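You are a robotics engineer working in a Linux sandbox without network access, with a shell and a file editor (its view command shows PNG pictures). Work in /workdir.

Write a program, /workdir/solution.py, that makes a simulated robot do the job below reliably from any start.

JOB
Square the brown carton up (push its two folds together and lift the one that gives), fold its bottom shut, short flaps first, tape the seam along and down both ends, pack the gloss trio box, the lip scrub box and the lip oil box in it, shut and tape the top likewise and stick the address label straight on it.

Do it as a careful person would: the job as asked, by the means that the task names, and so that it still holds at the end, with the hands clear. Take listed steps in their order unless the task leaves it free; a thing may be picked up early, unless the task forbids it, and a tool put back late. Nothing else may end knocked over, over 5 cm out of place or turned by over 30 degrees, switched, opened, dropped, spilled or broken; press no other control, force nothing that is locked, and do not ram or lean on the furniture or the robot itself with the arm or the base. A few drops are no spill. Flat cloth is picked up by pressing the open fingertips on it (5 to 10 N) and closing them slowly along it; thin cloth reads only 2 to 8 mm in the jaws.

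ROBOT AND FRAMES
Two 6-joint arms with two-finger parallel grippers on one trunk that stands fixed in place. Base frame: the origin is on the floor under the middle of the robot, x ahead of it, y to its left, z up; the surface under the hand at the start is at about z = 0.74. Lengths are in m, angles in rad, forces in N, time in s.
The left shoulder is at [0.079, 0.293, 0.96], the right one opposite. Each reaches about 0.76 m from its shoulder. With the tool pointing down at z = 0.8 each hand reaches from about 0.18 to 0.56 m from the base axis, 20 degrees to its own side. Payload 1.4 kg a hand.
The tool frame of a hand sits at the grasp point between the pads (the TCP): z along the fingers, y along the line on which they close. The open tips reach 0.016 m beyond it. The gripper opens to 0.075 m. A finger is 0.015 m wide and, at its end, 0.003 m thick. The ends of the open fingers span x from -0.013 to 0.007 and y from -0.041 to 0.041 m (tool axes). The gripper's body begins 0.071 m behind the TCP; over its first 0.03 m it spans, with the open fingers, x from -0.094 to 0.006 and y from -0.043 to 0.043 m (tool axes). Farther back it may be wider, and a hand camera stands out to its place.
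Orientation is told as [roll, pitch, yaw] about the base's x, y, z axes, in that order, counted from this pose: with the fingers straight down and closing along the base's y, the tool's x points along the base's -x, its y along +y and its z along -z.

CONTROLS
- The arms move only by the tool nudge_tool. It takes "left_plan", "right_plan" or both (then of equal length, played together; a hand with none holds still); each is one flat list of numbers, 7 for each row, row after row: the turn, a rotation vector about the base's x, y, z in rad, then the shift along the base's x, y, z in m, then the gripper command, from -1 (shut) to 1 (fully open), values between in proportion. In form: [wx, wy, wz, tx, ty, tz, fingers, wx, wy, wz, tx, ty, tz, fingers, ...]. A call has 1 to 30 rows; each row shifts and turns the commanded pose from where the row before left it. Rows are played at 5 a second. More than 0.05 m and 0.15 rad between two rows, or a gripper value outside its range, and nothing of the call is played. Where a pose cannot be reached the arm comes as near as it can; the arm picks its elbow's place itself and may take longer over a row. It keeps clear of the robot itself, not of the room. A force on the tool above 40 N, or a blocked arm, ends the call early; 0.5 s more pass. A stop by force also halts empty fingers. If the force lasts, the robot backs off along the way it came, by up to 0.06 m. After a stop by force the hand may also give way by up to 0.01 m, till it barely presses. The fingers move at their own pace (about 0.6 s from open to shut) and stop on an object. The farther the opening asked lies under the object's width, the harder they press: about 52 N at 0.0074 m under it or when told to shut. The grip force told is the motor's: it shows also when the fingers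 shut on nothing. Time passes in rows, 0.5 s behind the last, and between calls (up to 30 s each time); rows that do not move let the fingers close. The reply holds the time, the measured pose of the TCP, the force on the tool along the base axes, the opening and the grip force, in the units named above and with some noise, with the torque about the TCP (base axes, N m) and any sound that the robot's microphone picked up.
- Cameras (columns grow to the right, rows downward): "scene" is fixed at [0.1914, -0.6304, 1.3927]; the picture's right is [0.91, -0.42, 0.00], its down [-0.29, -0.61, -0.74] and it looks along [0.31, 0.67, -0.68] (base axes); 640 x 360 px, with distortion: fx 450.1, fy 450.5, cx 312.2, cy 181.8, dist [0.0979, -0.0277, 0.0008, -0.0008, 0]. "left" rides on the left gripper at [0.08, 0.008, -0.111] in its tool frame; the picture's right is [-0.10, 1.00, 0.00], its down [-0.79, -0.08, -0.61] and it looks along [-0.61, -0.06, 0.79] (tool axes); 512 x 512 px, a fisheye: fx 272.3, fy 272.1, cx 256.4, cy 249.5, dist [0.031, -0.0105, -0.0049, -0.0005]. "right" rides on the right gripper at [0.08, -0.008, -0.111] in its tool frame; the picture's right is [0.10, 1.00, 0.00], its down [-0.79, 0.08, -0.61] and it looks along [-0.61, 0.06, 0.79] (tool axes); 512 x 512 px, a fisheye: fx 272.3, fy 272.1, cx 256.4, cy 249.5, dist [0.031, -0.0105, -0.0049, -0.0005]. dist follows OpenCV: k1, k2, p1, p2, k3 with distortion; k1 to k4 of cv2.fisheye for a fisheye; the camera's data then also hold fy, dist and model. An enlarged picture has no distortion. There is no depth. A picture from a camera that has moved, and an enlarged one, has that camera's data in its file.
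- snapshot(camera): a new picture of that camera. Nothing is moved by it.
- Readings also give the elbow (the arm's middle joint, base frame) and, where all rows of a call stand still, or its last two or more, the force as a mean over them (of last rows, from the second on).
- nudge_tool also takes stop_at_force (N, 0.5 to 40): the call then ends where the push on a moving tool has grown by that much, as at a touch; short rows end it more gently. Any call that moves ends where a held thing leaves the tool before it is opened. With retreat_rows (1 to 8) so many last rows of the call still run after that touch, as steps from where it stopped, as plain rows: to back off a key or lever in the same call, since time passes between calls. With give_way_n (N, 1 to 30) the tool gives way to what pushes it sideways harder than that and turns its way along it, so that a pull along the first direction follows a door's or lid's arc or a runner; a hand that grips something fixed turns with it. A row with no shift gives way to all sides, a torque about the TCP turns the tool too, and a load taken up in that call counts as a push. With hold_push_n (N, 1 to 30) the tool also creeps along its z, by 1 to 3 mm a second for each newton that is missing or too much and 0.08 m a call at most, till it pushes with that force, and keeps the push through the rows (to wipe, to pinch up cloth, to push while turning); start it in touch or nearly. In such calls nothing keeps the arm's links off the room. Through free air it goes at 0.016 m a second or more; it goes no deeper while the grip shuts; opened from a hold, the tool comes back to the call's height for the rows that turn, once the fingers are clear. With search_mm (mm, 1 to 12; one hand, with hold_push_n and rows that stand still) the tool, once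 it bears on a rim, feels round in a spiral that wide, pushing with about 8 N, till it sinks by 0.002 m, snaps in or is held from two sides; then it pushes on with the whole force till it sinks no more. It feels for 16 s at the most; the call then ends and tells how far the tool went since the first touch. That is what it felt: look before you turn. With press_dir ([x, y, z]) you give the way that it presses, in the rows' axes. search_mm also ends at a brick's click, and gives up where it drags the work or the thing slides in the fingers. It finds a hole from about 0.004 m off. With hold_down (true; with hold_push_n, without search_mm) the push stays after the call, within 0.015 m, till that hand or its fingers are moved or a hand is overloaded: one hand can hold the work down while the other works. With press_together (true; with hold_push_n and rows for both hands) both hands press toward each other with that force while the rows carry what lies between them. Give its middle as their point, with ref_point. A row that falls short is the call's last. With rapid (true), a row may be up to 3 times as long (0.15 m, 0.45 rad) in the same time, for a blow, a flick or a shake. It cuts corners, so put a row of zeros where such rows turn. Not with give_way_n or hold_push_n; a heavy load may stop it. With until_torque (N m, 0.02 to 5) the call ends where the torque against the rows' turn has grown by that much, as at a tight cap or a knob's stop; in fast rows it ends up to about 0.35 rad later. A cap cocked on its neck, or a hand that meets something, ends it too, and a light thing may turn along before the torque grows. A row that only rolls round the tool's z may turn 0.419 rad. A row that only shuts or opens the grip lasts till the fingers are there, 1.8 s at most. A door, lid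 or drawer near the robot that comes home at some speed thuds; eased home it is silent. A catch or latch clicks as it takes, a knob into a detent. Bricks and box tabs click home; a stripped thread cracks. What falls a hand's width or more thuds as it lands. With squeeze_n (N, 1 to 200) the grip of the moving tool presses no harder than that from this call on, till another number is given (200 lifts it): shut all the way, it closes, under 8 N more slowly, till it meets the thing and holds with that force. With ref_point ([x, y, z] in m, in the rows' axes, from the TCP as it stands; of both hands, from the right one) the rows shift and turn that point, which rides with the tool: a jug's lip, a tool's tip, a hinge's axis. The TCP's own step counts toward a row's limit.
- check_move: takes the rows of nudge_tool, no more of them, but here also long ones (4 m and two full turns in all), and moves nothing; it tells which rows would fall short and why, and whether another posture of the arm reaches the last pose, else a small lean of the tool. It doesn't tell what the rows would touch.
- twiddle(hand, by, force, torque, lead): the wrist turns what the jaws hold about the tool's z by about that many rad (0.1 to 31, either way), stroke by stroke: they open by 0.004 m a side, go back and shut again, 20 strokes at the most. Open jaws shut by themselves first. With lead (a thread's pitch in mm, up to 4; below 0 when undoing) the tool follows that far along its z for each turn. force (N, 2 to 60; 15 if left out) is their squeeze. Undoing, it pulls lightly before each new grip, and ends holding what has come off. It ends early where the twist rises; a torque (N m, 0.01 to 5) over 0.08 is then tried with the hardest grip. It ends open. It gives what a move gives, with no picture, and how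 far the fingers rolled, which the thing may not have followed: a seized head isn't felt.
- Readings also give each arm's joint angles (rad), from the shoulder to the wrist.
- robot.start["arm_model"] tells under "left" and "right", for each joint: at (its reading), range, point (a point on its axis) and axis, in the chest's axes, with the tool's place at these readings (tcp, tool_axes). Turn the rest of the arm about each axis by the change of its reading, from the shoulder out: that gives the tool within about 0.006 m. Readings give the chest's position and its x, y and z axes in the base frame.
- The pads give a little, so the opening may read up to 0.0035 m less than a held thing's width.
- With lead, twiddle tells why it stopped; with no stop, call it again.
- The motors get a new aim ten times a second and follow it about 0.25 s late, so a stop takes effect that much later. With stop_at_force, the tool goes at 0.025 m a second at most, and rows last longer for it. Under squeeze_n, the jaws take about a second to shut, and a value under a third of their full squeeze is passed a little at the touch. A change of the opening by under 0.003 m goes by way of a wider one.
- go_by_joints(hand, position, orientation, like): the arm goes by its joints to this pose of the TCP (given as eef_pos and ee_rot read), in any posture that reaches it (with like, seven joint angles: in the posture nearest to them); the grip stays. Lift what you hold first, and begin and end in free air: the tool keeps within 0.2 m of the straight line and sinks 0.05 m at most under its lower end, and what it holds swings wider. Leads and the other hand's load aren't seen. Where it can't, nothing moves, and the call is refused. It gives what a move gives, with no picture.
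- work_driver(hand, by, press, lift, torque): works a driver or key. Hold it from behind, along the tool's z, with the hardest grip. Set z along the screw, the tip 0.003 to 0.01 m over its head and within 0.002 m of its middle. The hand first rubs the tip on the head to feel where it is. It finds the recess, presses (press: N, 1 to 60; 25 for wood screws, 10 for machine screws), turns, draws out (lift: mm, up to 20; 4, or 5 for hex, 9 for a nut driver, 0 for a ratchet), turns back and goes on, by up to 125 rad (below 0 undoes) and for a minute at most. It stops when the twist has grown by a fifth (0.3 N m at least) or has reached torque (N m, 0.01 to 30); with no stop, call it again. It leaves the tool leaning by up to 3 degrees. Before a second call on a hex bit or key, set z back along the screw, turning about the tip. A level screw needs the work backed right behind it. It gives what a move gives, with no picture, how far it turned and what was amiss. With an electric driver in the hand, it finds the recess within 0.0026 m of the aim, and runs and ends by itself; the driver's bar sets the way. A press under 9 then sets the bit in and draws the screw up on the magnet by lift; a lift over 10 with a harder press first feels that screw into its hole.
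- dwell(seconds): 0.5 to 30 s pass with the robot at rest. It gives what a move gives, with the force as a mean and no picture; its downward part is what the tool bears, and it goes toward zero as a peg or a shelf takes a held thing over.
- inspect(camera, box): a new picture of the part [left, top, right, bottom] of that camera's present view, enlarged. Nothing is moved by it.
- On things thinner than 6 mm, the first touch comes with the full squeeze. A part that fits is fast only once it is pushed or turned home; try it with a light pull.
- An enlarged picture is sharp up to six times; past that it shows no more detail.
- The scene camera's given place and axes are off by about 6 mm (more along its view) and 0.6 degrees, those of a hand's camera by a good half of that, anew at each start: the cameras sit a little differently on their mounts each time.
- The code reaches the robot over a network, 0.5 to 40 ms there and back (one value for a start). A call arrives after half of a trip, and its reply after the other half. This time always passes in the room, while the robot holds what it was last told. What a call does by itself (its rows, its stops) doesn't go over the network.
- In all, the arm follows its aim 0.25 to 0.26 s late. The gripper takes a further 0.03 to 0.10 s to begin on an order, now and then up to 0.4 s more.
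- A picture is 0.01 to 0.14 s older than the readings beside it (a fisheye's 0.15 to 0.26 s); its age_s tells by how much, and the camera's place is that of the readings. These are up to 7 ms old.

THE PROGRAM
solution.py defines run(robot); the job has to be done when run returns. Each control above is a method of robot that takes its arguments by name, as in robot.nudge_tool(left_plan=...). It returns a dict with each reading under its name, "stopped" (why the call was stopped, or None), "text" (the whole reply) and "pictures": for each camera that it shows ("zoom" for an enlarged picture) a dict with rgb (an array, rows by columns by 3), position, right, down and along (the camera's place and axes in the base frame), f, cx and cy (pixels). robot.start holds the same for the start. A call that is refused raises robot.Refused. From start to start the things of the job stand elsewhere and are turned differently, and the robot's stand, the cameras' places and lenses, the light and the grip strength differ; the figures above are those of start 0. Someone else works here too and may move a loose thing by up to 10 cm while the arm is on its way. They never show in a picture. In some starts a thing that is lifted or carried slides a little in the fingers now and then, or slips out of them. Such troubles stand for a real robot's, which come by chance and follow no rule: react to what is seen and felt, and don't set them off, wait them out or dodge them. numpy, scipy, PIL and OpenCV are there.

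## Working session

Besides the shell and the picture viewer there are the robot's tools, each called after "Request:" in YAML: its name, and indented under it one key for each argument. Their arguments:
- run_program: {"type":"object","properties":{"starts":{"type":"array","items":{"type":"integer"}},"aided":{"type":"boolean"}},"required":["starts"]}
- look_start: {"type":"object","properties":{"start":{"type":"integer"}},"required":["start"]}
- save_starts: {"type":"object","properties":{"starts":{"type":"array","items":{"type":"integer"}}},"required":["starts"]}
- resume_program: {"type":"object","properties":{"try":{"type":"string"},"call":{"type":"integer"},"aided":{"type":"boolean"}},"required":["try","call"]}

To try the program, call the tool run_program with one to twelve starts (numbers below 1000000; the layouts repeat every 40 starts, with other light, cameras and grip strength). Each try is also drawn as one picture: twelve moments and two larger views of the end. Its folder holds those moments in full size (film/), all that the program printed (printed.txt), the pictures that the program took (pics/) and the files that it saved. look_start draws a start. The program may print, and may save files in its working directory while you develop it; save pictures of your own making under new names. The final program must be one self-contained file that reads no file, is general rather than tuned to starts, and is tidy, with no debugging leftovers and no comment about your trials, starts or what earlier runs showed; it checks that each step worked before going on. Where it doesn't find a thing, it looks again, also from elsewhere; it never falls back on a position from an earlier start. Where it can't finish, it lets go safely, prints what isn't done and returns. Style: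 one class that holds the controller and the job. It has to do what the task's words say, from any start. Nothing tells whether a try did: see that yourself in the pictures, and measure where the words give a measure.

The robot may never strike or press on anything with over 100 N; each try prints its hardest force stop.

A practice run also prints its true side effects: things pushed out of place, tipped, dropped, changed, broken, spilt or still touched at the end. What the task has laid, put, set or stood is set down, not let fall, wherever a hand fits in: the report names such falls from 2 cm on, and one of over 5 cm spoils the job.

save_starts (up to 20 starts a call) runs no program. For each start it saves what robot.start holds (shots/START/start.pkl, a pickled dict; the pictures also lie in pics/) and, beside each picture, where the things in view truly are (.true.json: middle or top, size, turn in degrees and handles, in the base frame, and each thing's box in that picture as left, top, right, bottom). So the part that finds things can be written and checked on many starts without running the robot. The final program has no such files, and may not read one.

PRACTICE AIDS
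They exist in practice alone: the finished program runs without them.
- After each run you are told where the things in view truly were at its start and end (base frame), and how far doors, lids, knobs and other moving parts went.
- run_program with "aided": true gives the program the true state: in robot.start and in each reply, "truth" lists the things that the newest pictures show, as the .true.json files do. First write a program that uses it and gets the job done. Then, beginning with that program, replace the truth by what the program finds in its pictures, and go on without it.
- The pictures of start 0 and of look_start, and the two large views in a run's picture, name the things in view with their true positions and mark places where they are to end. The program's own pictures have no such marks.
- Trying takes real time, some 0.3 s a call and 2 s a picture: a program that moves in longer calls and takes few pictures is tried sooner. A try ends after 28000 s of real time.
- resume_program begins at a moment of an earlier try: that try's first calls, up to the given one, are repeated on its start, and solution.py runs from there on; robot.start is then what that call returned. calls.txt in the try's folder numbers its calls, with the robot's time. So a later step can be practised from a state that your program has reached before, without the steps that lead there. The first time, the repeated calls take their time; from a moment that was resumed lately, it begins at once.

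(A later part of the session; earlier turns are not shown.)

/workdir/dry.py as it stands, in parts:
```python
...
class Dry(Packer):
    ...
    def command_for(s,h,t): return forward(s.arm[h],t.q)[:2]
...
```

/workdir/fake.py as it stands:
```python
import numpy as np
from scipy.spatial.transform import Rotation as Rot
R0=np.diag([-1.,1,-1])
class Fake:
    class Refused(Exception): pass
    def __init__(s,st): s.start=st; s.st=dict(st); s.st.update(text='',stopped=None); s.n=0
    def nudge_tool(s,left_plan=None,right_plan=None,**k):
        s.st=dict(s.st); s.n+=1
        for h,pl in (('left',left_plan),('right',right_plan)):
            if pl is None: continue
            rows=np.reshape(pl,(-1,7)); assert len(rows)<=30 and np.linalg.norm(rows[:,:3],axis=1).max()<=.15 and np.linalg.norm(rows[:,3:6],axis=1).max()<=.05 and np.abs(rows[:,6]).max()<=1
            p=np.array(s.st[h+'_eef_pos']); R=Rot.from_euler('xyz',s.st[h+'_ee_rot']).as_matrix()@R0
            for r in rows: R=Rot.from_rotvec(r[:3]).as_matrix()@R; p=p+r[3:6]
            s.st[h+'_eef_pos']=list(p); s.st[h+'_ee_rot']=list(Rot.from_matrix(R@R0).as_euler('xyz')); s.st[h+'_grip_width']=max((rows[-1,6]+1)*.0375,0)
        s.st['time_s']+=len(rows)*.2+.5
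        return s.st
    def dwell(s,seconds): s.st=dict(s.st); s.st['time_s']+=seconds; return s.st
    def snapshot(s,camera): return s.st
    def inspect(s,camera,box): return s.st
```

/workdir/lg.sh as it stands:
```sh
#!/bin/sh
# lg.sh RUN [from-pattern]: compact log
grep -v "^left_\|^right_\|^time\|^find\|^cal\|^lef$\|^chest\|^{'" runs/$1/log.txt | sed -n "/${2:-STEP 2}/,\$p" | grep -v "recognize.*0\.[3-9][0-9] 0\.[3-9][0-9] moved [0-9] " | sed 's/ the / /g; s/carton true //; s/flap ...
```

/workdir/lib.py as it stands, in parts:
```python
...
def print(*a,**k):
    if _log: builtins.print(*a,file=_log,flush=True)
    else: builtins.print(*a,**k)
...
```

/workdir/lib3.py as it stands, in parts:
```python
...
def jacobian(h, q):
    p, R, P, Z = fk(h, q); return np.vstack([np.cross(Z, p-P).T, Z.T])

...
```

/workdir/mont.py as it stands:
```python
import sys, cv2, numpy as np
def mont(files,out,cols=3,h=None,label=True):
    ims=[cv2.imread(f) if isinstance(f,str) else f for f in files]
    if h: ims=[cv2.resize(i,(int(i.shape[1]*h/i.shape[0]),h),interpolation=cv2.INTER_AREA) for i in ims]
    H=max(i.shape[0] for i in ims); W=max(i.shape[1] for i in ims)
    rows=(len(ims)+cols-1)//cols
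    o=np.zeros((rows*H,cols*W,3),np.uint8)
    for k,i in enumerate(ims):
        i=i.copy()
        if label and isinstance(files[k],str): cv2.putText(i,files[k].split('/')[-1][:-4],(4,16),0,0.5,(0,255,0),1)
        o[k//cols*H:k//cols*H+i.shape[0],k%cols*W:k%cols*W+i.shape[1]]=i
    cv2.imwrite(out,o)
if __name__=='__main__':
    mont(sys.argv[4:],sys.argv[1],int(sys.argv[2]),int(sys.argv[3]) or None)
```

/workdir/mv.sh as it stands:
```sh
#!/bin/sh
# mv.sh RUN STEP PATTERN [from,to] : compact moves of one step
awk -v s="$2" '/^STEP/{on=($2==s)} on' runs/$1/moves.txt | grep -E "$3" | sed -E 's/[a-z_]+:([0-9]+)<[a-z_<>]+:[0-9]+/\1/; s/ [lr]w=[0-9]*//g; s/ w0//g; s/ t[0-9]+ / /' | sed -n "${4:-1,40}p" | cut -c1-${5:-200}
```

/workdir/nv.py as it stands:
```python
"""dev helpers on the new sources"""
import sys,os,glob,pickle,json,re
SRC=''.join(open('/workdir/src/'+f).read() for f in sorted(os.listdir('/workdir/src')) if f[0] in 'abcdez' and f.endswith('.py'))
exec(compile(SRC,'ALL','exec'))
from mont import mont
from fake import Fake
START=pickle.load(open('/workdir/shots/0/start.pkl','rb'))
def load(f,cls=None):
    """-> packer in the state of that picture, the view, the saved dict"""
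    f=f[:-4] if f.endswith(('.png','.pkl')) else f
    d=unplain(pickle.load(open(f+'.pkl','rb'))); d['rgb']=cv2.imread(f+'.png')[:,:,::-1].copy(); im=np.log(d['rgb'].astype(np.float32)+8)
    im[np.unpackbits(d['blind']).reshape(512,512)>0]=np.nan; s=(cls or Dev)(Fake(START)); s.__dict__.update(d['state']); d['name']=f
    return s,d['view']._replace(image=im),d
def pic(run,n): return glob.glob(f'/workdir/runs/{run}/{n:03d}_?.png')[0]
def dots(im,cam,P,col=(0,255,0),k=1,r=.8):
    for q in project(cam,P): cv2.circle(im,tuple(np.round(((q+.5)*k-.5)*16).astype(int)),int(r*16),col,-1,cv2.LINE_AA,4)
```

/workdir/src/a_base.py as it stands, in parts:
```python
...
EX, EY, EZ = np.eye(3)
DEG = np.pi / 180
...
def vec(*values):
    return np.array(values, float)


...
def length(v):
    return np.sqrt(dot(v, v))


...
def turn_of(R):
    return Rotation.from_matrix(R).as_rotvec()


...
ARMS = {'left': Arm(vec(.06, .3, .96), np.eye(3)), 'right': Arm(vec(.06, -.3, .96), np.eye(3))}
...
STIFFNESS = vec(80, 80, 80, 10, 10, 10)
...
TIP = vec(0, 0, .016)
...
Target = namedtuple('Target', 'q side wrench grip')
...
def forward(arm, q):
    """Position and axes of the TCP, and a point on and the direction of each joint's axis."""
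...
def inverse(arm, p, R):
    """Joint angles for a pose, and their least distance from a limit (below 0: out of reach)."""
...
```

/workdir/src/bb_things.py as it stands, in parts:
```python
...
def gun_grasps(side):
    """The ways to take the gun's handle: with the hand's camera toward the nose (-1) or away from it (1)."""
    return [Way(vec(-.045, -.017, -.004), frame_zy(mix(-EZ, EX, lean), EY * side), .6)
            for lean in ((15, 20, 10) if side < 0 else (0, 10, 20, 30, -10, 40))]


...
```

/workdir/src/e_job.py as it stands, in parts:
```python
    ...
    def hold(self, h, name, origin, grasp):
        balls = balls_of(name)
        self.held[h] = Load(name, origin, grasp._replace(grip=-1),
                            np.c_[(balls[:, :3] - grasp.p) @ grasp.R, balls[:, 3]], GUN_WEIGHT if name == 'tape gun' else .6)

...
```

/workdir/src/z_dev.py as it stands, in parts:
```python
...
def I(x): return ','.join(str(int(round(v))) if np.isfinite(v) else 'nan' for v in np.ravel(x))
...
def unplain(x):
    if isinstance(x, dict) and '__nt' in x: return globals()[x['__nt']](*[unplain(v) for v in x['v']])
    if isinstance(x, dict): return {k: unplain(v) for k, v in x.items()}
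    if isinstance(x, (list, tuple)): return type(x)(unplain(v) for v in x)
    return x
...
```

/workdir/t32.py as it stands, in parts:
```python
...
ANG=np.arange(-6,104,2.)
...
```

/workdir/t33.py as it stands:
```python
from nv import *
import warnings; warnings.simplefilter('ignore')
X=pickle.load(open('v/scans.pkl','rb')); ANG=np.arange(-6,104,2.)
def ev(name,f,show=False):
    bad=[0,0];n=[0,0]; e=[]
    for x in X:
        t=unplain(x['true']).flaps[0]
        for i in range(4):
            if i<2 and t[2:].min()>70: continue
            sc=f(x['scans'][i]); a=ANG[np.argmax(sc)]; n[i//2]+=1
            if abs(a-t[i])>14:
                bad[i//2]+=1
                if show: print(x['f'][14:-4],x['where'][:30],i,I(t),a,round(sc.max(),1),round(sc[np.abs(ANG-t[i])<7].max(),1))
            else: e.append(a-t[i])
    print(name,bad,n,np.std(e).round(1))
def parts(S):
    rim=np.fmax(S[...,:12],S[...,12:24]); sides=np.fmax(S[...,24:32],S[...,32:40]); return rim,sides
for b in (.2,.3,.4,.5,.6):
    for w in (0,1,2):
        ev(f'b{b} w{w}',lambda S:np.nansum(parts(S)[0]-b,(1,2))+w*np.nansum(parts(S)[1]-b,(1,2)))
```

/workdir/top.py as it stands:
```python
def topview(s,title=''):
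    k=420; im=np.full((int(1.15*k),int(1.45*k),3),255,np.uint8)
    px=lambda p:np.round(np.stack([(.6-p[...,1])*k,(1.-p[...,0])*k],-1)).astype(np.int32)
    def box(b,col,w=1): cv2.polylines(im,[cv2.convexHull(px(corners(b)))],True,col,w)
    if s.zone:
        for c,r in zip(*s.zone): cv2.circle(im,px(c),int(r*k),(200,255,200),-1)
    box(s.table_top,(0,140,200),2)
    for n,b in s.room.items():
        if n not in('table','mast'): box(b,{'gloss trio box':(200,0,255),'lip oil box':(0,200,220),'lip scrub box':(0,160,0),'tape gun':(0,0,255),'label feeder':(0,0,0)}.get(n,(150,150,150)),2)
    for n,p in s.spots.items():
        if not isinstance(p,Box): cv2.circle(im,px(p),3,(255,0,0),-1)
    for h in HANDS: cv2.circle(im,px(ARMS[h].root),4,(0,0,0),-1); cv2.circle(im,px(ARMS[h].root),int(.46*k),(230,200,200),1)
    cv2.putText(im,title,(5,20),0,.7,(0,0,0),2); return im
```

```bash
cd /workdir; sed -i '/^for b in/,$d' t33.py; cat >> t33.py <<'E'
for b in (.55,.6,.65,.7):
    for w in (1.5,2,3):
        ev(f'b{b} w{w}',lambda S:np.nansum(parts(S)[0]-b,(1,2))+w*np.nansum(parts(S)[1]-b,(1,2)))
ev('x',lambda S:np.nansum(parts(S)[0]-.6,(1,2))+2*np.nansum(parts(S)[1]-.6,(1,2)),True)
# margin of the true angle over the best far angle
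for kind,ii in (('short',(0,1)),('long',(2,3))):
  for lo,hi in ((-10,20),(20,70),(70,110)):
    m=[]
    for x in X:
        t=unplain(x['true']).flaps[0]
        for i in ii:
            if i<2 and t[2:].min()>70 or not lo<t[i]<=hi: continue
            S=x['scans'][i]; sc=np.nansum(parts(S)[0]-.6,(1,2))+2*np.nansum(parts(S)[1]-.6,(1,2)); near=np.abs(ANG-t[i])<14
            m.append(sc[near].max()-sc[~near].max())
    if m: print(kind,lo,hi,len(m),np.percentile(m,(0,2,10,50)).round(1))
E
python3 t33.py
```

```text
b0.55 w1.5 [2, 11] [296, 366] 2.7
b0.55 w2 [4, 7] [296, 366] 2.7
b0.55 w3 [10, 4] [296, 366] 2.7
b0.6 w1.5 [0, 6] [296, 366] 3.0
b0.6 w2 [1, 4] [296, 366] 2.9
b0.6 w3 [9, 1] [296, 366] 2.9
b0.65 w1.5 [0, 1] [296, 366] 3.1
b0.65 w2 [0, 1] [296, 366] 3.1
b0.65 w3 [7, 1] [296, 366] 3.0
b0.7 w1.5 [0, 1] [296, 366] 3.3
b0.7 w2 [0, 1] [296, 366] 3.2
b0.7 w3 [6, 3] [296, 366] 3.1
053_start80/053_r see_carton:1188<see_carton:204 3 86,89,1,53 98.0 -1.2 -8.2
055_start133/060_r see_carton:1208<see_carton:208 3 95,93,90,90 58.0 -0.3 -0.6
055_start135/076_r see_carton:1208<see_carton:208 2 92,94,90,90 -6.0 -0.7 -1.4
055_start138/075_r see_carton:1208<see_carton:208 1 92,96,2,51 4.0 1.9 1.3
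055_start140/052_r see_carton:1208<see_carton:208 2 93,94,90,90 46.0 -0.7 -0.7
x [1, 4] [296, 366] 2.9
short -10 20 108 [ 7.7  9.  11.5 15.8]
short 20 70 2 [8.5 8.5 8.7 9.4]
short 70 110 186 [-0.6  0.5  2.2  6.6]
long -10 20 210 [ 2.7  6.3  9.1 14.8]
long 20 70 86 [-5.4  2.4  7.8 10.8]
long 70 110 70 [-0.8 -0.2  1.3  5.4]
```

```bash
cd /workdir; grep -h "STOP" runs/055*/log.txt | cut -c1-200 | sort | uniq -c | sort -rn | head -30; grep -A1 "STOP roll_on" runs/055_start132/log.txt | head -2 | cut -c1-900; ./mv.sh 055_start132 6 "roll_on|hold_|roller" 34,62 210
```

```text
      1 STOP withdraw:1927<work:1953 996.4 stopped in row 6 (right hand): the arm was blocked; the commanded pose is now the measured one
      1 STOP withdraw:1927<work:1953 1775.3 stopped in row 1 (right hand): the held thing left the tool; the commanded pose is now the measured one
      1 STOP tape:1806<logged:2117 894.5 stopped in row 30 (right hand): the arm was blocked; the commanded pose is now the measured one
      1 STOP tape:1806<logged:2117 831.4 stopped in row 30 (right hand): the arm was blocked; the commanded pose is now the measured one
      1 STOP set_down:1308<put:1312 661.1 stopped in row 1 (right hand): the force on the tool passed its limit at 40 N (the readings are from after the stop); the commanded pose is now the measured one
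      1 STOP roll_on:1751<roll_on:2097 990.0 stopped in row 5 (right hand): the arm was blocked; the commanded pose is now the measured one
      1 STOP roll_on:1751<roll_on:2097 982.8 stopped in row 7 (left hand): the arm was blocked (hand on something outside); the commanded pose is now the measured one
      1 STOP roll_on:1751<roll_on:2097 817.8 stopped in row 7 (left hand): the arm was blocked (hand on something outside); the commanded pose is now the measured one
      1 STOP roll_on:1751<roll_on:2097 1368.0 stopped in row 7 (left hand): the arm was blocked (hand on something outside); the commanded pose is now the measured one
      1 STOP roll_on:1751<roll_on:2097 1135.3 stopped in row 7 (left hand): the arm was blocked (hand on something outside); the commanded pose is now the measured one
      1 STOP roll:1518<turn_over:1536 1414.3 stopped in row 14 (left hand): the force on the tool passed its limit at 40 N (the readings are from after the stop); the commanded pose is now the measured one
      1 STOP put:1311<tape:1811 896.6 stopped in row 12 (right hand): the held thing left the tool; the commanded pose is now the measured one
      1 STOP pick:1279<shift_gun:1685 812.2 stopped in row 11 (right hand): the held thing left the tool; the commanded pose is now the measured one
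      1 STOP arrive:933<hold_beside_seam:1741 636.0 stopped in row 7 (left hand): the force on the tool passed its limit at 40 N (the readings are from after the stop); the commanded pose is now the measured 
STOP roll_on:1751<roll_on:2097 817.8 stopped in row 7 (left hand): the arm was blocked (hand on something outside); the commanded pose is now the measured one
{'right': ['89,-50,152,-1,126,-45', '94,-48,155,-6,130,-44'], 'left': ['-43,39,72,26,103,-18', '-43,39,72,26,103,-18']} {'left': '-43,39,72,26,105,-18', 'right': '94,-48,156,-4,132,-43'}
     roller aim -37,12,79 at -34,9 side 1 | true gun c -64,10,213 handle -28,8,301 carton -7,-7,0 0,0,0
373 1751 r:413,-170,1123 lag1,0,3 F4,-2,6 w22 q0,-13,111,17,32,-32 l:329,-130,934 lag6,-6,6 F-2,4,19 w49 q-64,32,79,37,67,-30 lbf=96 bbf=90 fbf=90 bw=92 rbf=92 ftf=5 heard: rip
     roller aim -17,12,80 at -13,9 side 1 | true gun c -45,9,212 handle -13,8,301 carton -7,-8,0 0,0,0
374 1737 l:295,-116,969 lag-2,0,1 F3,-6,1 w49 q-67,24,83,40,66,-33 lbf=96 fbf=90 bbf=90 bw=92 rbf=92 ftf=3
375 933 l:449,-121,970 lag-1,0,0 F-6,5,-1 q-43,38,66,32,103,-18 bbf=90 rbf=92 bw=92 fbf=90 lbf=96
376 1743 l:445,-119,932 lag3,-2,8 F-1,0,16 q-43,39,72,26,104,-18 bbf=90 bw=92 rbf=92 fbf=90 lbf=96
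377 1751 r:366,-146,1122 lag2,-1,3 F3,-2,6 w22 q8,-25,122,14,40,-35 l:446,-119,932 lag3,-2,8 F-2,2,15 q-43,39,72,26,104,-18 bbf=90 bw=92 rbf=92 fbf=90 lbf=96 heard: rip
     roller aim 8,12,72 at 13,9 side 1 | true gun c 3,8,214 handle 48,6,298 carton -7,-5,0 0,0,0
378 1751 r:316,-121,1115 lag1,0,3 F3,0,4 w22 q21,-39,133,12,55,-36 l:446,-119,932 lag3,-2,8 F-1,1,14 q-43,39,72,26,104,-18 bbf=90 bw=92 rbf=92 fbf=90 lbf=96 heard: rip
     roller aim 36,12,63 at 39,9 side 1 | true gun c 54,7,214 handle 111,6,290 carton -7,-5,0 0,0,0
379 1751 r:271,-98,1105 lag2,-1,2 F2,0,5 w22 q39,-49,140,10,74,-40 l:446,-119,932 lag3,-2,8 F-3,1,14 q-43,39,72,26,104,-18 bbf=90 bw=92 rbf=92 fbf=90 lbf=96 heard: rip
     roller aim 58,12,54 at 62,9 side -1 | true gun c 100,8,209 handle 169,5,275 carton -7,-5,0 0,0,0
380 1751 r:237,-81,1094 lag0,0,1 F2,-1,6 w22 q59,-53,145,8,95,-43 l:446,-120,932 lag3,-2,8 F-1,2,14 q-43,39,72,26,104,-18 bbf=90 bw=92 rbf=92 fbf=90 lbf=96
     roller aim 78,12,47 at 80,10 side 0 | true gun c 136,8,203 handle 213,6,259 carton -7,-5,0 0,0,0
381 1751 r:209,-66,1081 lag-2,1,5 F2,-1,4 w22 q76,-52,149,5,113,-45 l:446,-120,932 lag3,-2,8 F-2,1,14 q-43,39,72,26,104,-18 bbf=90 bw=92 rbf=92 fbf=90 lbf=96 heard: rip
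     roller aim 98,12,42 at 97,8 side 3 | true gun c 165,7,196 handle 247,7,244 carton -7,-5,0 0,0,0
382 1751 r:199,-62,1077 lag-1,2,0 F1,-1,3 w22 q81,-52,151,2,118,-46 l:446,-119,932 lag3,-2,8 F-3,1,14 q-43,39,72,26,104,-18 bbf=90 bw=92 rbf=92 fbf=90 lbf=96 heard: rip
     roller aim 103,8,40 at 101,8 side 3 | true gun c 175,6,192 handle 259,5,237 carton -7,-5,0 0,0,0
383 1751 r:194,-58,1077 lag-2,0,0 F1,-2,1 w22 q83,-51,151,1,121,-46 l:446,-120,932 lag3,-2,8 F-2,2,14 q-43,39,72,26,104,-18 bbf=90 bw=92 rbf=92 fbf=90 lbf=96
     roller aim 109,8,40 at 107,8 side 1 | true gun c 181,7,192 handle 265,7,236 carton -7,-5,0 0,0,0
384 1751 r:189,-55,1077 lag-1,0,0 F2,-3,-2 w22 q85,-51,151,1,122,-46 l:446,-120,932 lag3,-2,8 F-3,2,15 q-43,39,72,26,104,-18 bbf=90 bw=92 rbf=92 fbf=90 lbf=96
     roller aim 115,8,40 at 114,8 side -1 | true gun c 187,8,192 handle 272,6,236 carton -7,-5,0 0,0,0
385 1751 r:178,-49,1070 lag5,-4,7 F1,0,-5 w22 q88,-50,151,1,124,-40 l:446,-120,932 lag3,-2,8 F-3,2,15 q-43,39,72,26,104,-18 bbf=90 bw=92 rbf=92 fbf=90 lbf=96
     roller aim 121,8,40 at 138,-8 side -2 | true gun c 202,9,181 handle 282,7,231 carton -7,-5,0 0,0,0
429 933 l:325,-138,1007 lag1,1,4 F-1,5,-1 w75 q-65,32,62,53,67,-31 lbf=96 fbf=90 bbf=90 rbf=92 bw=92
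431 1728 l:307,-119,933 lag20,-19,8 F-4,5,23 w48 q-65,30,80,41,68,-31 lbf=96 bbf=90 fbf=90 bw=92 rbf=92 btf=-5 ftf=7
432 1751 r:516,-226,1076 lag-1,0,-1 F6,-3,-2 w22 q-7,9,101,12,27,-46 l:308,-120,934 lag19,-18,7 F-4,4,22 w48 q-65,30,80,41,68,-31 lbf=96 bbf=90 fbf=90 bw=92 rbf=92 btf=-5 ftf=7
     roller aim -165,-38,72 at -163,-37 side 0 | true gun c -166,9,166 handle -122,9,250 carton 0,-8,0 0,0,0
433 1751 r:503,-218,1076 lag-2,-1,-1 F6,-3,-2 w22 q-7,6,104,10,28,-46 l:308,-120,934 lag19,-18,7 F-3,5,22 w48 q-65,30,80,41,68,-31 lbf=96 bbf=90 fbf=90 bw=92 rbf=92 btf=-5
```

```bash
cd /workdir; cat > t34.py <<'E'
from nv import *
def off(h,q,F):
    q=vec(*q)*DEG; p,R=forward(ARMS[h],q)[:2]; w=np.r_[F,np.cross(R@TIP,F)]
    dq=jacobian(ARMS[h],q).T@w/STIFFNESS; p2,R2=forward(ARMS[h],q+dq)[:2]
    return f"dq {I(dq/DEG)} off {I((p2-p)*1e3)} |{length(p2-p)*1e3:.0f}| rot {length(turn_of(R2@R.T))/DEG:.0f}"
a=vec(-.88,.47,0)
for q,f,c in (((-43,39,72,26,103,-18),12,5),((-43,39,72,26,103,-18),12,-1.5),((-64,32,79,37,67,-30),16,-7),((-64,32,79,37,67,-30),16,0)):
    print(off('left',q,-EZ*f+a*c))
E
python3 t34.py; for r in 120 121 125 133 137 140 142 132; do echo $r $(grep -h " 1743 \|hold_beside_seam:1743" runs/055_start$r/moves.txt | sed -E 's/.*(l:[^ ]+ lag[^ ]+ F[^ ]+) w[0-9]+ (q[^ ]+).*/[\1 \2]/' | head -3); done; grep -n "STOP roll_on" runs/055*/log.txt | cut -c1-120; grep -h -A1 "STOP roll_on.*left" runs/055_start137/log.txt | tail -1 | cut -c1-300; grep -h -A1 "STOP tape" runs/055*/log.txt | cut -c1-700
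```

```text
dq -1,5,4,15,0,1 off -66,55,-90 |124| rot 24
dq 0,5,3,8,-3,1 off -26,41,-78 |92| rot 16
dq 1,5,3,2,1,0 off -4,28,-64 |70| rot 10
dq 0,6,4,9,4,0 off -38,52,-77 |100| rot 19
120 [l:470,-3,933 lag3,-2,6 F5,-1,10 q-27,42,63,50,115,-27] [l:488,-6,853 lag3,-3,13 F0,3,13 q-26,55,59,47,118,-18]
121 [l:461,-35,928 lag7,-1,12 F2,1,16 q-32,35,78,31,116,-3] [l:468,-51,849 lag6,-3,14 F2,0,15 q-31,57,57,46,117,-24]
125 [l:472,-47,930 lag6,0,9 F0,2,15 q-33,37,75,30,113,-7] [l:466,-46,931 lag4,-3,10 F2,0,15 q-33,36,77,29,112,-7] [l:469,-50,930 lag5,-2,10 F1,0,15 q-33,37,75,29,112,-8]
133 [l:475,-32,929 lag5,-5,11 F-1,0,13 q-31,36,77,30,113,-6] [l:479,-44,849 lag7,-4,15 F3,0,14 q-30,56,59,44,116,-26]
137 [l:492,-63,932 lag4,-4,7 F5,-2,11 q-33,44,63,35,113,-7] [l:497,-77,852 lag6,-4,13 F0,2,16 q-34,53,66,25,115,-5]
140 [l:476,-37,932 lag5,-4,7 F0,0,15 q-32,38,73,33,115,-4]
142
132 [l:445,-119,932 lag3,-2,8 F-1,0,16 q-43,39,72,26,104,-18] [l:434,-120,932 lag6,-3,8 F-2,3,17 q-44,37,75,26,103,-19] [l:436,-121,932 lag5,-3,8 F0,0,17 q-44,38,74,26,104,-19]
runs/055_start132/log.txt:43:STOP roll_on:1751<roll_on:2097 817.8 stopped in row 7 (left hand): the arm was blocked (han
runs/055_start132/log.txt:51:STOP roll_on:1751<roll_on:2097 982.8 stopped in row 7 (left hand): the arm was blocked (han
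runs/055_start132/log.txt:59:STOP roll_on:1751<roll_on:2097 1135.3 stopped in row 7 (left hand): the arm was blocked (ha
runs/055_start137/log.txt:72:STOP roll_on:1751<roll_on:2097 1368.0 stopped in row 7 (left hand): the arm was blocked (ha
runs/055_start138/log.txt:55:STOP roll_on:1751<roll_on:2097 990.0 stopped in row 5 (right hand): the arm was blocked; th
{'right': ['77,-12,154,-41,121,-45', '79,-8,156,-47,123,-44'], 'left': ['-33,52,65,24,114,-5', '-33,52,65,24,114,-5']} {'left': '-33,52,66,24,115,-5', 'right': '79,-8,156,-43,123,-41'}
STOP tape:1806<logged:2117 831.4 stopped in row 30 (right hand): the arm was blocked; the commanded pose is now the measured one
{'right': ['-53,26,108,41,75,85', '-49,18,97,33,73,68', '-45,10,87,25,72,51', '-40,3,77,17,70,35', '-36,-5,67,9,69,18', '-29,-5,66,7,63,3', '-20,2,73,9,53,-12', '-10,8,80,11,43,-27', '-1,15,88,13,33,-41', '2,17,89,14,30,-45']} {'left': '-4,-6,102,69,90,1', 'right': '-38,0,72,16,69,27'}
--
STOP tape:1806<logged:2117 894.5 stopped in row 30 (right hand): the arm was blocked; the commanded pose is now the measured one
{'right': ['-45,34,95,45,75,88', '-36,26,86,41,75,67', '-27,18,77,37,74,47', '-17,10,68,33,74,27', '-8,6,74,23,66,4', '0,6,95,7,52,-21', '4,6,106,-1,45,-33']} {'left': '-4,-3,101,67,91,0', 'right': '-13,7,61,34,74,17'}
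```

```bash
cd /workdir; ./lg.sh 055_start135 "STEP 6" 170 | head -24; echo; ./lg.sh 055_start138 "STEP 6" 170 | head -24; grep -n -B2 -A2 "blocked" runs/055_start135/calls.txt | cut -c1-250 | head; head -c 600 runs/055_start135/calls.txt
```

```text
S6 343 t764
  #61 recognize tape gun 0.56 0.59 moved 11 err -3,-2 -0.0 at 365,-490 37 locate:1160
STOP tape:1806<logged:2117 831.4 stopped in row 30 (right hand): arm was blocked; commanded pose is now measured one
TROUBLE a move was stopped (stopped in row 30 (right hand): arm was blocked; commanded pose is now measured one) ['tape:1806', 'go:924', 'play:2091', 'play:777']
  #64 403,-103,870 u94,-35,0 skew 2 92,94,52,51/0,1,0,7 | guess off 6,-3,0 0,0,0 | fit 0.64/6 err 5,1,0 0,0,0 -0 2,3,0,0 work:1953
  #69 406,-109,870 u96,-29,0 skew 2 92,94,90,90/0,1,1,7 | guess off 1,7,0 0,0,-4 | fit 0.47/1 err 0,1,0 0,0,0 -0 -2,-4,-8,-9 tape:1812
  #71 seam #####################################################.....#
  #76 420,-116,870 u98,-18,0 skew 2 92,94,90,90/0,1,0,7 | guess off -13,8,0 0,0,-7 | fit 0.54/1 err 5,1,0 0,0,0 -0 -2,-3,-1,0 tape:1812
  #78 seam #####################################################...###
  #83 422,-120,870 u99,-10,0 skew 2 92,94,90,90/0,1,0,7 | guess off 3,5,0 0,0,-5 | fit 0.57/1 err 5,0,0 0,0,0 -0 -2,-3,1,2 tape:1812
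  #85 seam #####################################################......
S7 628 t1346
  #87 394,-81,854 u1,4,-100 skew 2 92,93,90,90/1,1,0,7 | guess off -4,1,3 -2,0,2 | fit 0.48/3 err 0,-9,0 -2,0,0 -2 -2,-3,0,1 roll:1520
STOP roll:1518<turn_over:1536 1414.3 stopped in row 14 (left hand): force on tool passed its limit at 40 N (the readings are from after stop); commanded pose is now measu
TROUBLE a move was stopped (stopped in row 14 (left hand): force on tool passed its limit at 40 N (the readings are from after stop); commanded pose is now measured one) 
  #89 385,-81,793 u97,-25,0 skew -2 1,1,0,7/93,90,90,90 | guess off 9,-8,61 21,88,2 | fit 0.45/30 err 22,-4,62 23,87,0 3 87,85,49,41 work:1953
     (truth used)
S8 657 t1439
  #91 341,-37,793 u0,-100,0 skew -2 1,1,0,7/93,90,90,90 | guess off -1,-3,0 0,0,0 | fit 0.61/1 err 1,-1,0 0,0,0 -0 0,-1,-1,1 place_carton:1568
  #94 packed True trio 7,-18,-33 -2 scrub -399,152,-33 -36 oil -272,-66,-37 38
  #96 338,-39,793 u1,-100,0 skew -2 0,1,0,6/90,90,90,90 | guess off 4,1,0 0,0,-1 | fit 0.59/1 err 5,0,0 0,0,0 0 0,-1,1,-1 pack:1856
S9 700 t1556
  #99 packed True trio 7,-18,-33 -2 scrub -3,-29,0 0 oil -274,-64,-38 37
  #101 340,-40,793 u3,-100,0 skew -2 0,1,-1,6/90,90,90,90 | guess off 3,1,0 0,0,-1 | fit 0.58/1 err 6,1,0 0,0,0 0 -1,1,1,-1 pack:1856

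S6 393 t786
STOP pick:1279<shift_gun:1685 812.2 stopped in row 11 (right hand): held thing left tool; commanded pose is now measured one
TROUBLE a move was stopped (stopped in row 11 (right hand): held thing left tool; commanded pose is now measured one) ['tape:1805', 'take_gun:1697', 'shift_gun:1685', 'pi
  #81 410,-85,871 u82,-57,0 skew 2 92,96,52,51/0,1,2,4 | guess off 4,1,0 0,0,0 | fit 0.61/6 err 3,2,0 0,0,0 -0 0,-8,0,0 work:1953
  #82 recognize tape gun 0.58 0.44 moved 12 err 2,-1 1.0 at 483,-538 12 locate:1160
  #84 recognize tape gun 0.65 0.45 moved 25 err 4,3 -0.4 at 432,-491 39 locate:1160
STOP tape:1806<logged:2117 894.5 stopped in row 30 (right hand): arm was blocked; commanded pose is now measured one
TROUBLE a move was stopped (stopped in row 30 (right hand): arm was blocked; commanded pose is now measured one) ['tape:1806', 'go:924', 'play:2091', 'play:777']
  #87 410,-85,871 u82,-57,0 skew 2 92,96,52,51/0,1,2,4 | guess off 3,2,0 0,0,0 | fit 0.61/6 err 3,1,0 0,0,0 -0 0,-9,0,1 work:1953
STOP roll_on:1751<roll_on:2097 990.0 stopped in row 5 (right hand): arm was blocked; commanded pose is now measured one
TROUBLE a move was stopped (stopped in row 5 (right hand): arm was blocked; commanded pose is now measured one) ['tape:1810', 'lay_tape:1766', 'roll_on:2097', 'roll_on:17
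STOP withdraw:1927<work:1953 996.4 stopped in row 6 (right hand): arm was blocked; commanded pose is now measured one
  #92 407,-86,870 u82,-57,0 skew 2 92,96,90,90/0,1,0,5 | guess off 7,3,0 0,0,0 | fit 0.59/6 err 4,4,0 0,0,0 -0 7,-6,3,3 work:1953
END call 510 t1045
1 3.4 s nudge_tool
2 5.5 s nudge_tool
3 6.6 s dwell
4 6.6 s snapshot
5 9.2 s nudge_tool
6 10.2 s dwell
7 10.2 s snapshot
8 13.2 s nudge_tool
9 14.3 s dwell
10 14.3 s snapshot
11 16.5 s nudge_tool
12 17.5 s dwell
13 17.5 s snapshot
14 19.7 s nudge_tool
15 23.1 s nudge_tool
16 24.1 s dwell
17 24.1 s snapshot
18 26.7 s nudge_tool
19 27.7 s dwell
20 27.8 s snapshot
21 30.8 s nudge_tool
22 31.8 s dwell
23 31.8 s snapshot
24 34.0 s nudge_tool
25 35.1 s dwell
26 35.1 s snapshot
27 37.0 s nudge_tool
28 44.1 s nudge_tool
29 45.1 s dwell
30 45.1 s snapshot
31 46.8 s nudge_tool
32 47.8 s dwell
33 47.8 s 
```

```bash
cd /workdir; cat > t34.py <<'E'
from nv import *
s,v,d=load(pic('055_start135',62)); print(d['where'],s.held['right'] and s.held['right'].name)
g=gun_grasps(-1)[0]; s.hold('right','tape gun',s.room.get('tape gun'),g); s.bias['right']=np.zeros(6)
for q in ((-38,0,72,16,69,27),(-13,7,61,34,74,17),(0,6,95,7,52,-21),(-7,9,101,12,27,-46)):
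    q=vec(*q)*DEG; p,R=s.command_for('right',Target(q,vec(1,-1,-1,-1,-1,-1),np.zeros(6),-1)); p0,R0=forward(ARMS['right'],q-s.error['right'][:6])[:2]
    print(I((p-p0)*1e3),I(length(p-p0)*1e3),I(length(turn_of(R@R0.T))/DEG),I(p0*1e3), I(inverse(ARMS['right'],p,R)[0]/DEG))
E
python3 t34.py; ./mv.sh 055_start138 6 "roll_on|roller|withdraw" 1,60 200 | tail -12; grep -A1 "STOP roll_on" runs/055_start138/log.txt | tail -1; grep -n "blocked" runs/04*/printed.txt runs/05*/printed.txt | cut -c1-200 | head -20
```

```text
pick:1264<take_gun:1698<tape:1805 None
-17,20,64 69 12 468,-513,1336 -37,-3,69,8,68,30
-14,11,64 66 12 533,-343,1291 -12,4,58,26,72,20
-1,6,64 65 13 549,-205,1139 1,3,92,0,50,-20
2,7,52 53 12 518,-217,1081 -6,6,98,6,24,-45
487 1751 r:488,-131,1113 lag0,-2,-5 F4,-1,-8 w22 q10,-6,113,-1,50,-29 l:350,-37,933 lag6,-6,7 F-4,3,19 w49 q-50,18,100,26,80,-12 lbf=96 fbf=90 bbf=90 bw=92 rbf=92 ftf=8
     roller aim -115,-3,72 at -117,2 side -4 | true gun c -126,9,202 handle -79,8,284 carton -3,-8,0 0,0,-1
489 1927 l:350,-39,937 lag0,0,-1 F-1,1,2 w61 q-50,17,100,25,80,-12 lbf=96 bbf=90 fbf=90 bw=92 rbf=92 ftf=9
490 1929 l:333,-25,991 lag1,-3,8 F1,0,-3 w61 q-51,12,93,39,80,-12 lbf=96 fbf=90 bbf=90 bw=92 rbf=92
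492 968 l:318,279,986 lag2,-2,25 F4,-2,2 w75 q-4,-1,104,66,90,2 rbf=92 bbf=90 fbf=90 lbf=96 bw=92
494 1311 r:400,-534,829 lag0,-2,-2 F-1,2,-2 w22 q-47,35,98,47,77,93 lbf=96 bw=92 bbf=90 ftf=5
499 1313 r:396,-536,833 lag3,0,5 F0,1,-4 w52 q-47,34,98,48,78,94 lbf=96 bw=92 bbf=90 ftf=5
500 968 r:298,-410,1011 lag-2,0,-1 F3,-3,2 w75 q-26,-8,104,69,90,-2 fbf=90 lbf=96 rbf=92 bw=92 bbf=90 ftf=5
507 1927 l:317,82,1064 lag1,-2,4 F0,1,2 w75 q-23,4,88,64,117,-26 fbf=90 rbf=92 lbf=96 bbf=90 bw=92 ftf=5
508 1927 r:363,-151,1040 lag-1,1,0 F-1,0,-1 w75 q19,7,85,72,76,11 fbf=90 rbf=92 lbf=96 bbf=90 bw=92 ftf=5
509 968 l:317,279,994 lag2,-2,16 F4,-1,1 w75 q-4,-2,103,67,90,1 fbf=90 rbf=92 lbf=96 bbf=90 bw=92 ftf=5
510 968 r:296,-409,1011 lag0,-1,-1 F4,-2,3 w75 q-26,-8,104,69,89,-2 fbf=90 lbf=96 rbf=92 bw=92 ftf=5 bbf=90
{'right': ['10,-6,112,1,50,-29', '10,-6,111,2,50,-29'], 'left': ['-50,17,100,24,80,-12', '-50,17,100,24,80,-12']} {'left': '-50,17,100,25,81,-12', 'right': '10,-6,111,2,49,-28'}
runs/053_start81/printed.txt:3:Trying to tape the bottom: a move was stopped (stopped in row 30 (right hand): the arm was blocked; the commanded pose is now the measured one).
runs/053_start87/printed.txt:2:Trying to fold the top's long flaps: a move was stopped (stopped in row 3 (right hand): the arm was blocked (hand on something outside); the commanded pose is now the me
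runs/053_start91/printed.txt:2:Trying to tape the bottom: a move was stopped (stopped in row 3 (left hand): the arm was blocked (hand on something outside); the commanded pose is now the measured one)
runs/053_start91/printed.txt:3:Trying to fold the top's long flaps: a move was stopped (stopped in row 3 (right hand): the arm was blocked (hand on something outside); the commanded pose is now the me
runs/055_start132/printed.txt:3:Trying to tape the bottom: a move was stopped (stopped in row 7 (left hand): the arm was blocked (hand on something outside); the commanded pose is now the measured one
runs/055_start132/printed.txt:4:Trying to tape the bottom: a move was stopped (stopped in row 7 (left hand): the arm was blocked (hand on something outside); the commanded pose is now the measured one
runs/055_start132/printed.txt:5:Trying to tape the bottom: a move was stopped (stopped in row 7 (left hand): the arm was blocked (hand on something outside); the commanded pose is now the measured one
runs/055_start135/printed.txt:3:Trying to tape the bottom: a move was stopped (stopped in row 30 (right hand): the arm was blocked; the commanded pose is now the measured one).
runs/055_start137/printed.txt:2:Trying to tape the top: a move was stopped (stopped in row 7 (left hand): the arm was blocked (hand on something outside); the commanded pose is now the measured one).
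runs/055_start138/printed.txt:4:Trying to tape the bottom: a move was stopped (stopped in row 30 (right hand): the arm was blocked; the commanded pose is now the measured one).
runs/055_start138/printed.txt:5:Trying to tape the bottom: a move was stopped (stopped in row 5 (right hand): the arm was blocked; the commanded pose is now the measured one).
```

```bash
cd /workdir; ./lg.sh 055_start142 "STEP 5" 210 | head -20;  ./mv.sh 055_start142 6 "roll_on|hold_" 1,60 200 | tail -7; grep -h "would meet" runs/055*/log.txt | cut -c1-60 | sort | uniq -c | head -20
```

```text
S5 222 t468
  #45 422,-40,871 u85,-53,0 skew 2 93,95,0,0/0,0,1,1 | guess off -2,0,-1 0,0,0 | fit 0.56/1 err 3,-3,-1 0,0,0 -0 1,2,-2,1 place_carton:1568
  #47 420,-52,871 u83,-56,0 skew 2 93,94,46,51/0,0,1,2 | guess off 4,8,-1 0,0,2 | fit 0.60/1 err 6,-2,-1 0,0,0 -0 0,3,0,0 fold_long_flaps:1678
S6 262 t556
SHORT 297 roll_on:2097<lay_tape:1771<tape:1810 right row 1 (row 1: arm would meet other arm; short by 0.014 m and 0.035 rad)
SHORT 298 roll_on:2097<lay_tape:1771<tape:1810 right row 1 (row 1: arm would meet other arm; short by 0.039 m and 0.122 rad)
SHORT 299 roll_on:2097<lay_tape:1771<tape:1810 right row 1 (row 1: arm would meet other arm; short by 0.04 m and 0.122 rad)
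SHORT 300 roll_on:2097<lay_tape:1771<tape:1810 right row 1 (row 1: arm would meet other arm; short by 0.043 m and 0.122 rad)
SHORT 301 roll_on:2097<lay_tape:1771<tape:1810 right row 1 (row 1: arm would meet other arm; short by 0.042 m and 0.122 rad)
SHORT 302 roll_on:2097<lay_tape:1771<tape:1810 right row 1 (row 1: arm would meet other arm; short by 0.041 m and 0.122 rad)
SHORT 303 lay_tape:1772<tape:1810<logged:2117 left row 1 (row 1: arm would meet other arm; short by 0.032 m and 0.105 rad)
SHORT 304 lay_tape:1772<tape:1810<logged:2117 left row 1 (row 1: arm would meet other arm; short by 0.032 m and 0.14 rad)
SHORT 305 lay_tape:1772<tape:1810<logged:2117 left row 1 (row 1: arm would meet other arm; short by 0.035 m and 0.14 rad)
SHORT 306 lay_tape:1772<tape:1810<logged:2117 left row 1 (row 1: arm would meet other arm; short by 0.018 m and 0.07 rad)
SHORT 307 lay_tape:1772<tape:1810<logged:2117 left row 1 (row 1: arm would meet other arm; short by 0.015 m and 0.07 rad)
STOP arrive:933<hold_beside_seam:1741 636.0 stopped in row 7 (left hand): force on tool passed its limit at 40 N (the readings are from after stop); commanded pose is now measured one
TROUBLE a move was stopped (stopped in row 7 (left hand): force on tool passed its limit at 40 N (the readings are from after stop); commanded pose is now measured one) ['tape:1810', 'lay_tape:1772', 'hold_besi
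STOP set_down:1308<put:1312 661.1 stopped in row 1 (right hand): force on tool passed its limit at 40 N (the readings are from after stop); commanded pose is now measured one
  #57 recognize tape gun 0.59 0.46 moved 18 err 3,1 1.6 at 435,-516 28 locate:1160
TROUBLE right arm cannot reach its place ['tape:1806', 'go:913']
415 1751 r:332,46,1113 lag1,4,12 F1,-1,1 w22 q70,5,97,17,148,3 l:282,202,932 lag11,-13,9 F-4,3,20 w49 q-9,-16,131,49,122,60 lbf=94 fbf=90 bbf=90 bw=92 rbf=94 ftf=-7 btf=9
416 1751 r:332,47,1112 lag1,5,14 F0,-1,0 w22 q70,5,97,17,148,3 l:282,201,932 lag12,-13,9 F-2,6,20 w49 q-9,-16,132,49,123,60 lbf=94 fbf=90 bbf=90 bw=92 rbf=94 ftf=-7 btf=9
417 1751 r:332,49,1112 lag-2,15,14 F1,-9,-2 w22 q70,6,95,21,149,5 l:282,201,932 lag12,-13,9 F-2,5,21 w49 q-10,-16,132,49,123,60 lbf=94 fbf=90 bbf=90 bw=92 rbf=94 ftf=-7 btf=9
418 1751 r:331,54,1113 lag-5,23,14 F2,-11,-1 w22 q71,8,92,22,150,6 l:282,201,932 lag12,-13,9 F-2,6,22 w49 q-9,-16,132,49,123,60 lbf=94 fbf=90 bbf=90 bw=92 rbf=94 ftf=-7 btf=9
419 1751 r:330,62,1111 lag-7,28,15 F4,-12,1 w22 q72,11,89,25,151,7 l:282,201,932 lag12,-13,9 F-3,6,22 w49 q-9,-16,132,49,123,60 lbf=94 fbf=90 bbf=90 bw=92 rbf=94 ftf=-7 btf=9
420 1751 r:326,74,1108 lag-7,33,19 F6,-16,2 w22 q73,14,86,27,153,8 l:282,201,932 lag12,-13,9 F-2,6,22 w49 q-9,-16,132,49,123,60 lbf=94 fbf=90 bbf=90 bw=92 rbf=94 ftf=-7 btf=9
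421 1737 l:282,232,970 lag0,1,0 F1,-1,-2 w49 q1,-18,125,62,128,73 rbf=94 fbf=90 bbf=90 lbf=94 bw=92 rtf=-6
      1 SHORT 297 roll_on:2097<lay_tape:1771<tape:1810 right row 1 (
      1 SHORT 298 roll_on:2097<lay_tape:1771<tape:1810 right row 1 (
      1 SHORT 299 roll_on:2097<lay_tape:1771<tape:1810 right row 1 (
      1 SHORT 300 roll_on:2097<lay_tape:1771<tape:1810 right row 1 (
      1 SHORT 301 roll_on:2097<lay_tape:1771<tape:1810 right row 1 (
      1 SHORT 302 roll_on:2097<lay_tape:1771<tape:1810 right row 1 (
      1 SHORT 303 lay_tape:1772<tape:1810<logged:2117 left row 1 (ro
      1 SHORT 304 lay_tape:1772<tape:1810<logged:2117 left row 1 (ro
      1 SHORT 305 lay_tape:1772<tape:1810<logged:2117 left row 1 (ro
      1 SHORT 306 lay_tape:1772<tape:1810<logged:2117 left row 1 (ro
      1 SHORT 307 lay_tape:1772<tape:1810<logged:2117 left row 1 (ro
```

```bash
cd /workdir; cat dr.sh; sed -n 1,80p dry.py; cat t24.py | head -40
```

```text
#!/bin/sh
# two dry runs in parallel: dr.sh "1 3" "6 9"
export OMP_NUM_THREADS=1; cd /workdir
timeout 560 python3 dry.py $1 > v/d1.txt 2>&1 &
timeout 560 python3 dry.py $2 > v/d2.txt 2>&1; wait; cat v/d1.txt v/d2.txt | cut -c1-190
"""dry run without physics: python3 dry.py layouts... ; env FIRST/LAST"""
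from nv import *
ROOMS=pickle.load(open('/workdir/v/rooms.pkl','rb'))
class Dry(Packer):
    def survey(s):
        d=unplain(ROOMS[s.n]); s.room.update(d['room']); s.table_top=d['table_top']; s.mount=d['mount']
        if 'tape gun' not in s.room: s.room['tape gun']=Box(vec(.05,-.53,.769),yawed(-40),THINGS['tape gun'].half)
        s.rest('right'); s.rest('left'); s.gun_home=s.locate('tape gun','right'); s.rest('right'); s.locate('label feeder','left')
    def command_for(s,h,t): return forward(s.arm[h],t.q)[:2]
    def trim(s,*a,**k): pass
    def reconcile(s,h,k): pass
    def see_gun_in_hand(s): pass
    def snap(s,h): pass
    def tints_at(s,view,points,solids=()): return points*np.nan
    def recognize(s,name,views): return 0
    def is_packed(s,name):
        c,R,_,_=s.carton; s.look('left',(c+square_grid(20,.005)*(1,.7,0)@R.T)[::8,::8].reshape(-1,3),(0,25)); return True
    def see_carton(s,*a,**k):
        points=np.vstack([corners(box) for box in panels(s.carton).values()])
        for h in HANDS: s.look(h,points,(25,65),['carton'])
    def pick(s,h,name,grasps,*g): s.w=2*(HANDLE if name=='tape gun' else THINGS[name]).half[1]; print('   pick',name,I(s.room[name].c[:2]*1e3),I(yaw_of(s.room[name].R[:,0]))) if V else 0; super().pick(h,name,grasps,*g)
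    def put(s,h,goal): print('    put',I(goal.c[:2]*1e3),I(yaw_of(goal.R[:,0]))) if V else 0; super().put(h,goal)
    def slide(s,name,goal,holds,force):
        box=s.room[name]; P=np.array([corners(between(box,goal,t)) for t in np.linspace(0,1,12)]); P=np.linspace(P[:,:,None],P[:,None],9)
        gaps={n:round(box_gap(b,P).min()*1e3) for n,b in s.room.items() if n not in(name,'table')}
        print('   slide',name,I(box.c[:2]*1e3),I(yaw_of(box.R[:,0])),'->',I(goal.c[:2]*1e3),[I(x[0][:2]*100)+f'/{x[1]}/{x[2]}' for x in holds.values()],{n:g for n,g in gaps.items() if g<12}); super().slide(name,goal,holds,force)
    def width(s,h): return s.w if h in s.target and s.target[h].grip==-1 else s.reading[h+'_grip_width']
    def roll_on(s,hold,along,over,pitch,*a):
        r=super().roll_on(hold,along,over,pitch,*a); s.heard+='snap'*(pitch==48)
        return (.1255,over-.02) if along>.117 and over>0 else r
    def choose(s,h,options,path_of,ignore=(),room=.015):
        sc=s.rate(h,[path_of(o) for o in options],ignore,room).max()
        if sc<.35: print('      choose',caller(),round(sc,2),s.why(h,[path_of(o) for o in options],ignore,room))
        return super().choose(h,options,path_of,ignore,room)
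    def choose_pair(s,options,path_of,ignore=(),room=.015):
        sc,r=super().rate_pair(options,path_of,ignore,room)
        if sc<-.1: print('      PAIR',caller(),round(sc,2),*[s.why(h,[path_of(h,o) for o in options[h]],ignore+('arm',),room) for h in HANDS])
        r=super().choose_pair(options,path_of,ignore,room); P={h:[path_of(h,r[h])] for h in HANDS}
        sc=[s.rate(h,P[h],ignore+('arm',),room)[0] for h in HANDS]; g=ball_gap(*[s.balls(h,s.postures(h,P[h])[0][0],P[h][0][0].grip) for h in HANDS]).min()
        if min(sc)<.35 or g<.008: print('      pair',caller(),I(vec(*sc)*100),'gap',round(g*1e3))
        return r
    def why(s,h,paths,ignore,room):
        sc=s.rate(h,paths,ignore,room); i=sc.argmax(); q,m=s.postures(h,[paths[i]]); q=q[0]; C,r=s.balls(h,q,paths[0][0].grip); r[FINGER_ENDS]=-1
        g={n:round(float((box_gap(b,C)-r).min())*1e3) for n,b in s.room.items() if not n.startswith(ignore)}
        if 'arm' not in ignore: g['arm']=round(1e3*ball_gap((C,r),s.balls(OTHER[h])).min()-10)
        L=np.minimum(q-LIMITS[:,0],LIMITS[:,1]-q); k=np.unravel_index(L.argmin(),L.shape)
        return f"[{h[0]} {sc[i]:.2f} m{m.min()/DEG:.0f} j{k[1]+1}@{k[0]} {({n:v for n,v in g.items() if v<6})}]"
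    def rate_pair(s,*a):
        r=super().rate_pair(*a)
        if caller().startswith('roll'): s.rolls=getattr(s,'rolls',[])+[r]
        return r
    def roll(s,*a):
        s.rolls=[]
        try: super().roll(*a)
        finally:
            r=max(s.rolls,key=lambda r:r[0])
            if r[0]<.25 or len(s.rolls)>3: print('      roll',round(r[0],2),len(s.rolls),*r[1].values())
    def play(s,targets):
        for h in targets[0]:
            Q=np.array([x[h].q for x in targets]); C,r=s.balls(h,Q,targets[-1][h].grip); r[FINGER_ENDS]=-1; o=OTHER[h]
            bad={n:round(float((box_gap(b,C)-r).min())*1e3) for n,b in s.room.items()}
            bad['arm']=round(1e3*ball_gap((C,r),s.balls(o,np.array([x[o].q for x in targets]),targets[-1][o].grip) if o in targets[0] else s.balls(o)).min())
            m=np.minimum(Q-LIMITS[:,0],LIMITS[:,1]-Q).min(0)/DEG; free=sys._getframe(1).f_code.co_name=='go'; who=caller()
            bad={n:v for n,v in bad.items() if v<-3 and (free or not (n.startswith('carton') or s.held[h] and n=='table' or n in BOXES+('tape gun',) and who.startswith(('pick','set_down','put','pack'))))}
            if (bad or m.min()<3) and (who,h) not in s.told: s.told.add((who,h)); print('      !',who,h,bad,'j',m.argmin()+1,round(m.min()))
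        super().play(targets)
    def work(s):
        for x in s.steps():
            if not s.attempt(*x): return
    def attempt(s,name,step):
        t=s.reading['time_s']; t0=time.time()
        try: step()
        except Trouble as e: print('  TROUBLE',name,e,[f'{x.name}:{x.lineno}' for x in traceback.extract_tb(e.__traceback__)[1:]]); return False
        if V: print(' ',name,round(s.reading['time_s']-t),'s',round(time.time()-t0),'cpu')
        if name=='make room': print('   spots',{k[:5]:I(v.c[:2]*100) for k,v in s.spots.items()})
        return True
V=os.environ.get('V')
for n in map(int,sys.argv[1:]):
    print('== layout',n); s=Dry(Fake(pickle.load(open(f'shots/{n}/start.pkl','rb')))); s.n=n; s.w=0; s.told=set(); s.work(); print('   sim',round(s.reading['time_s']),'calls',s.robot.n)
import sys; A=sys.argv[1:]; sys.argv=sys.argv[:1]
exec(open('dry.py').read()); exec(open('top.py').read()); ims=[]
for n in map(int,A):
    s=Dry(Fake(pickle.load(open(f'shots/{n}/start.pkl','rb')))); s.n=n; s.w=0; s.told=set(); s.survey(); s.park=lambda n:0; s.make_room(); ims.append(topview(s,str(n)))
mont(ims,'v/m.png',3)
```

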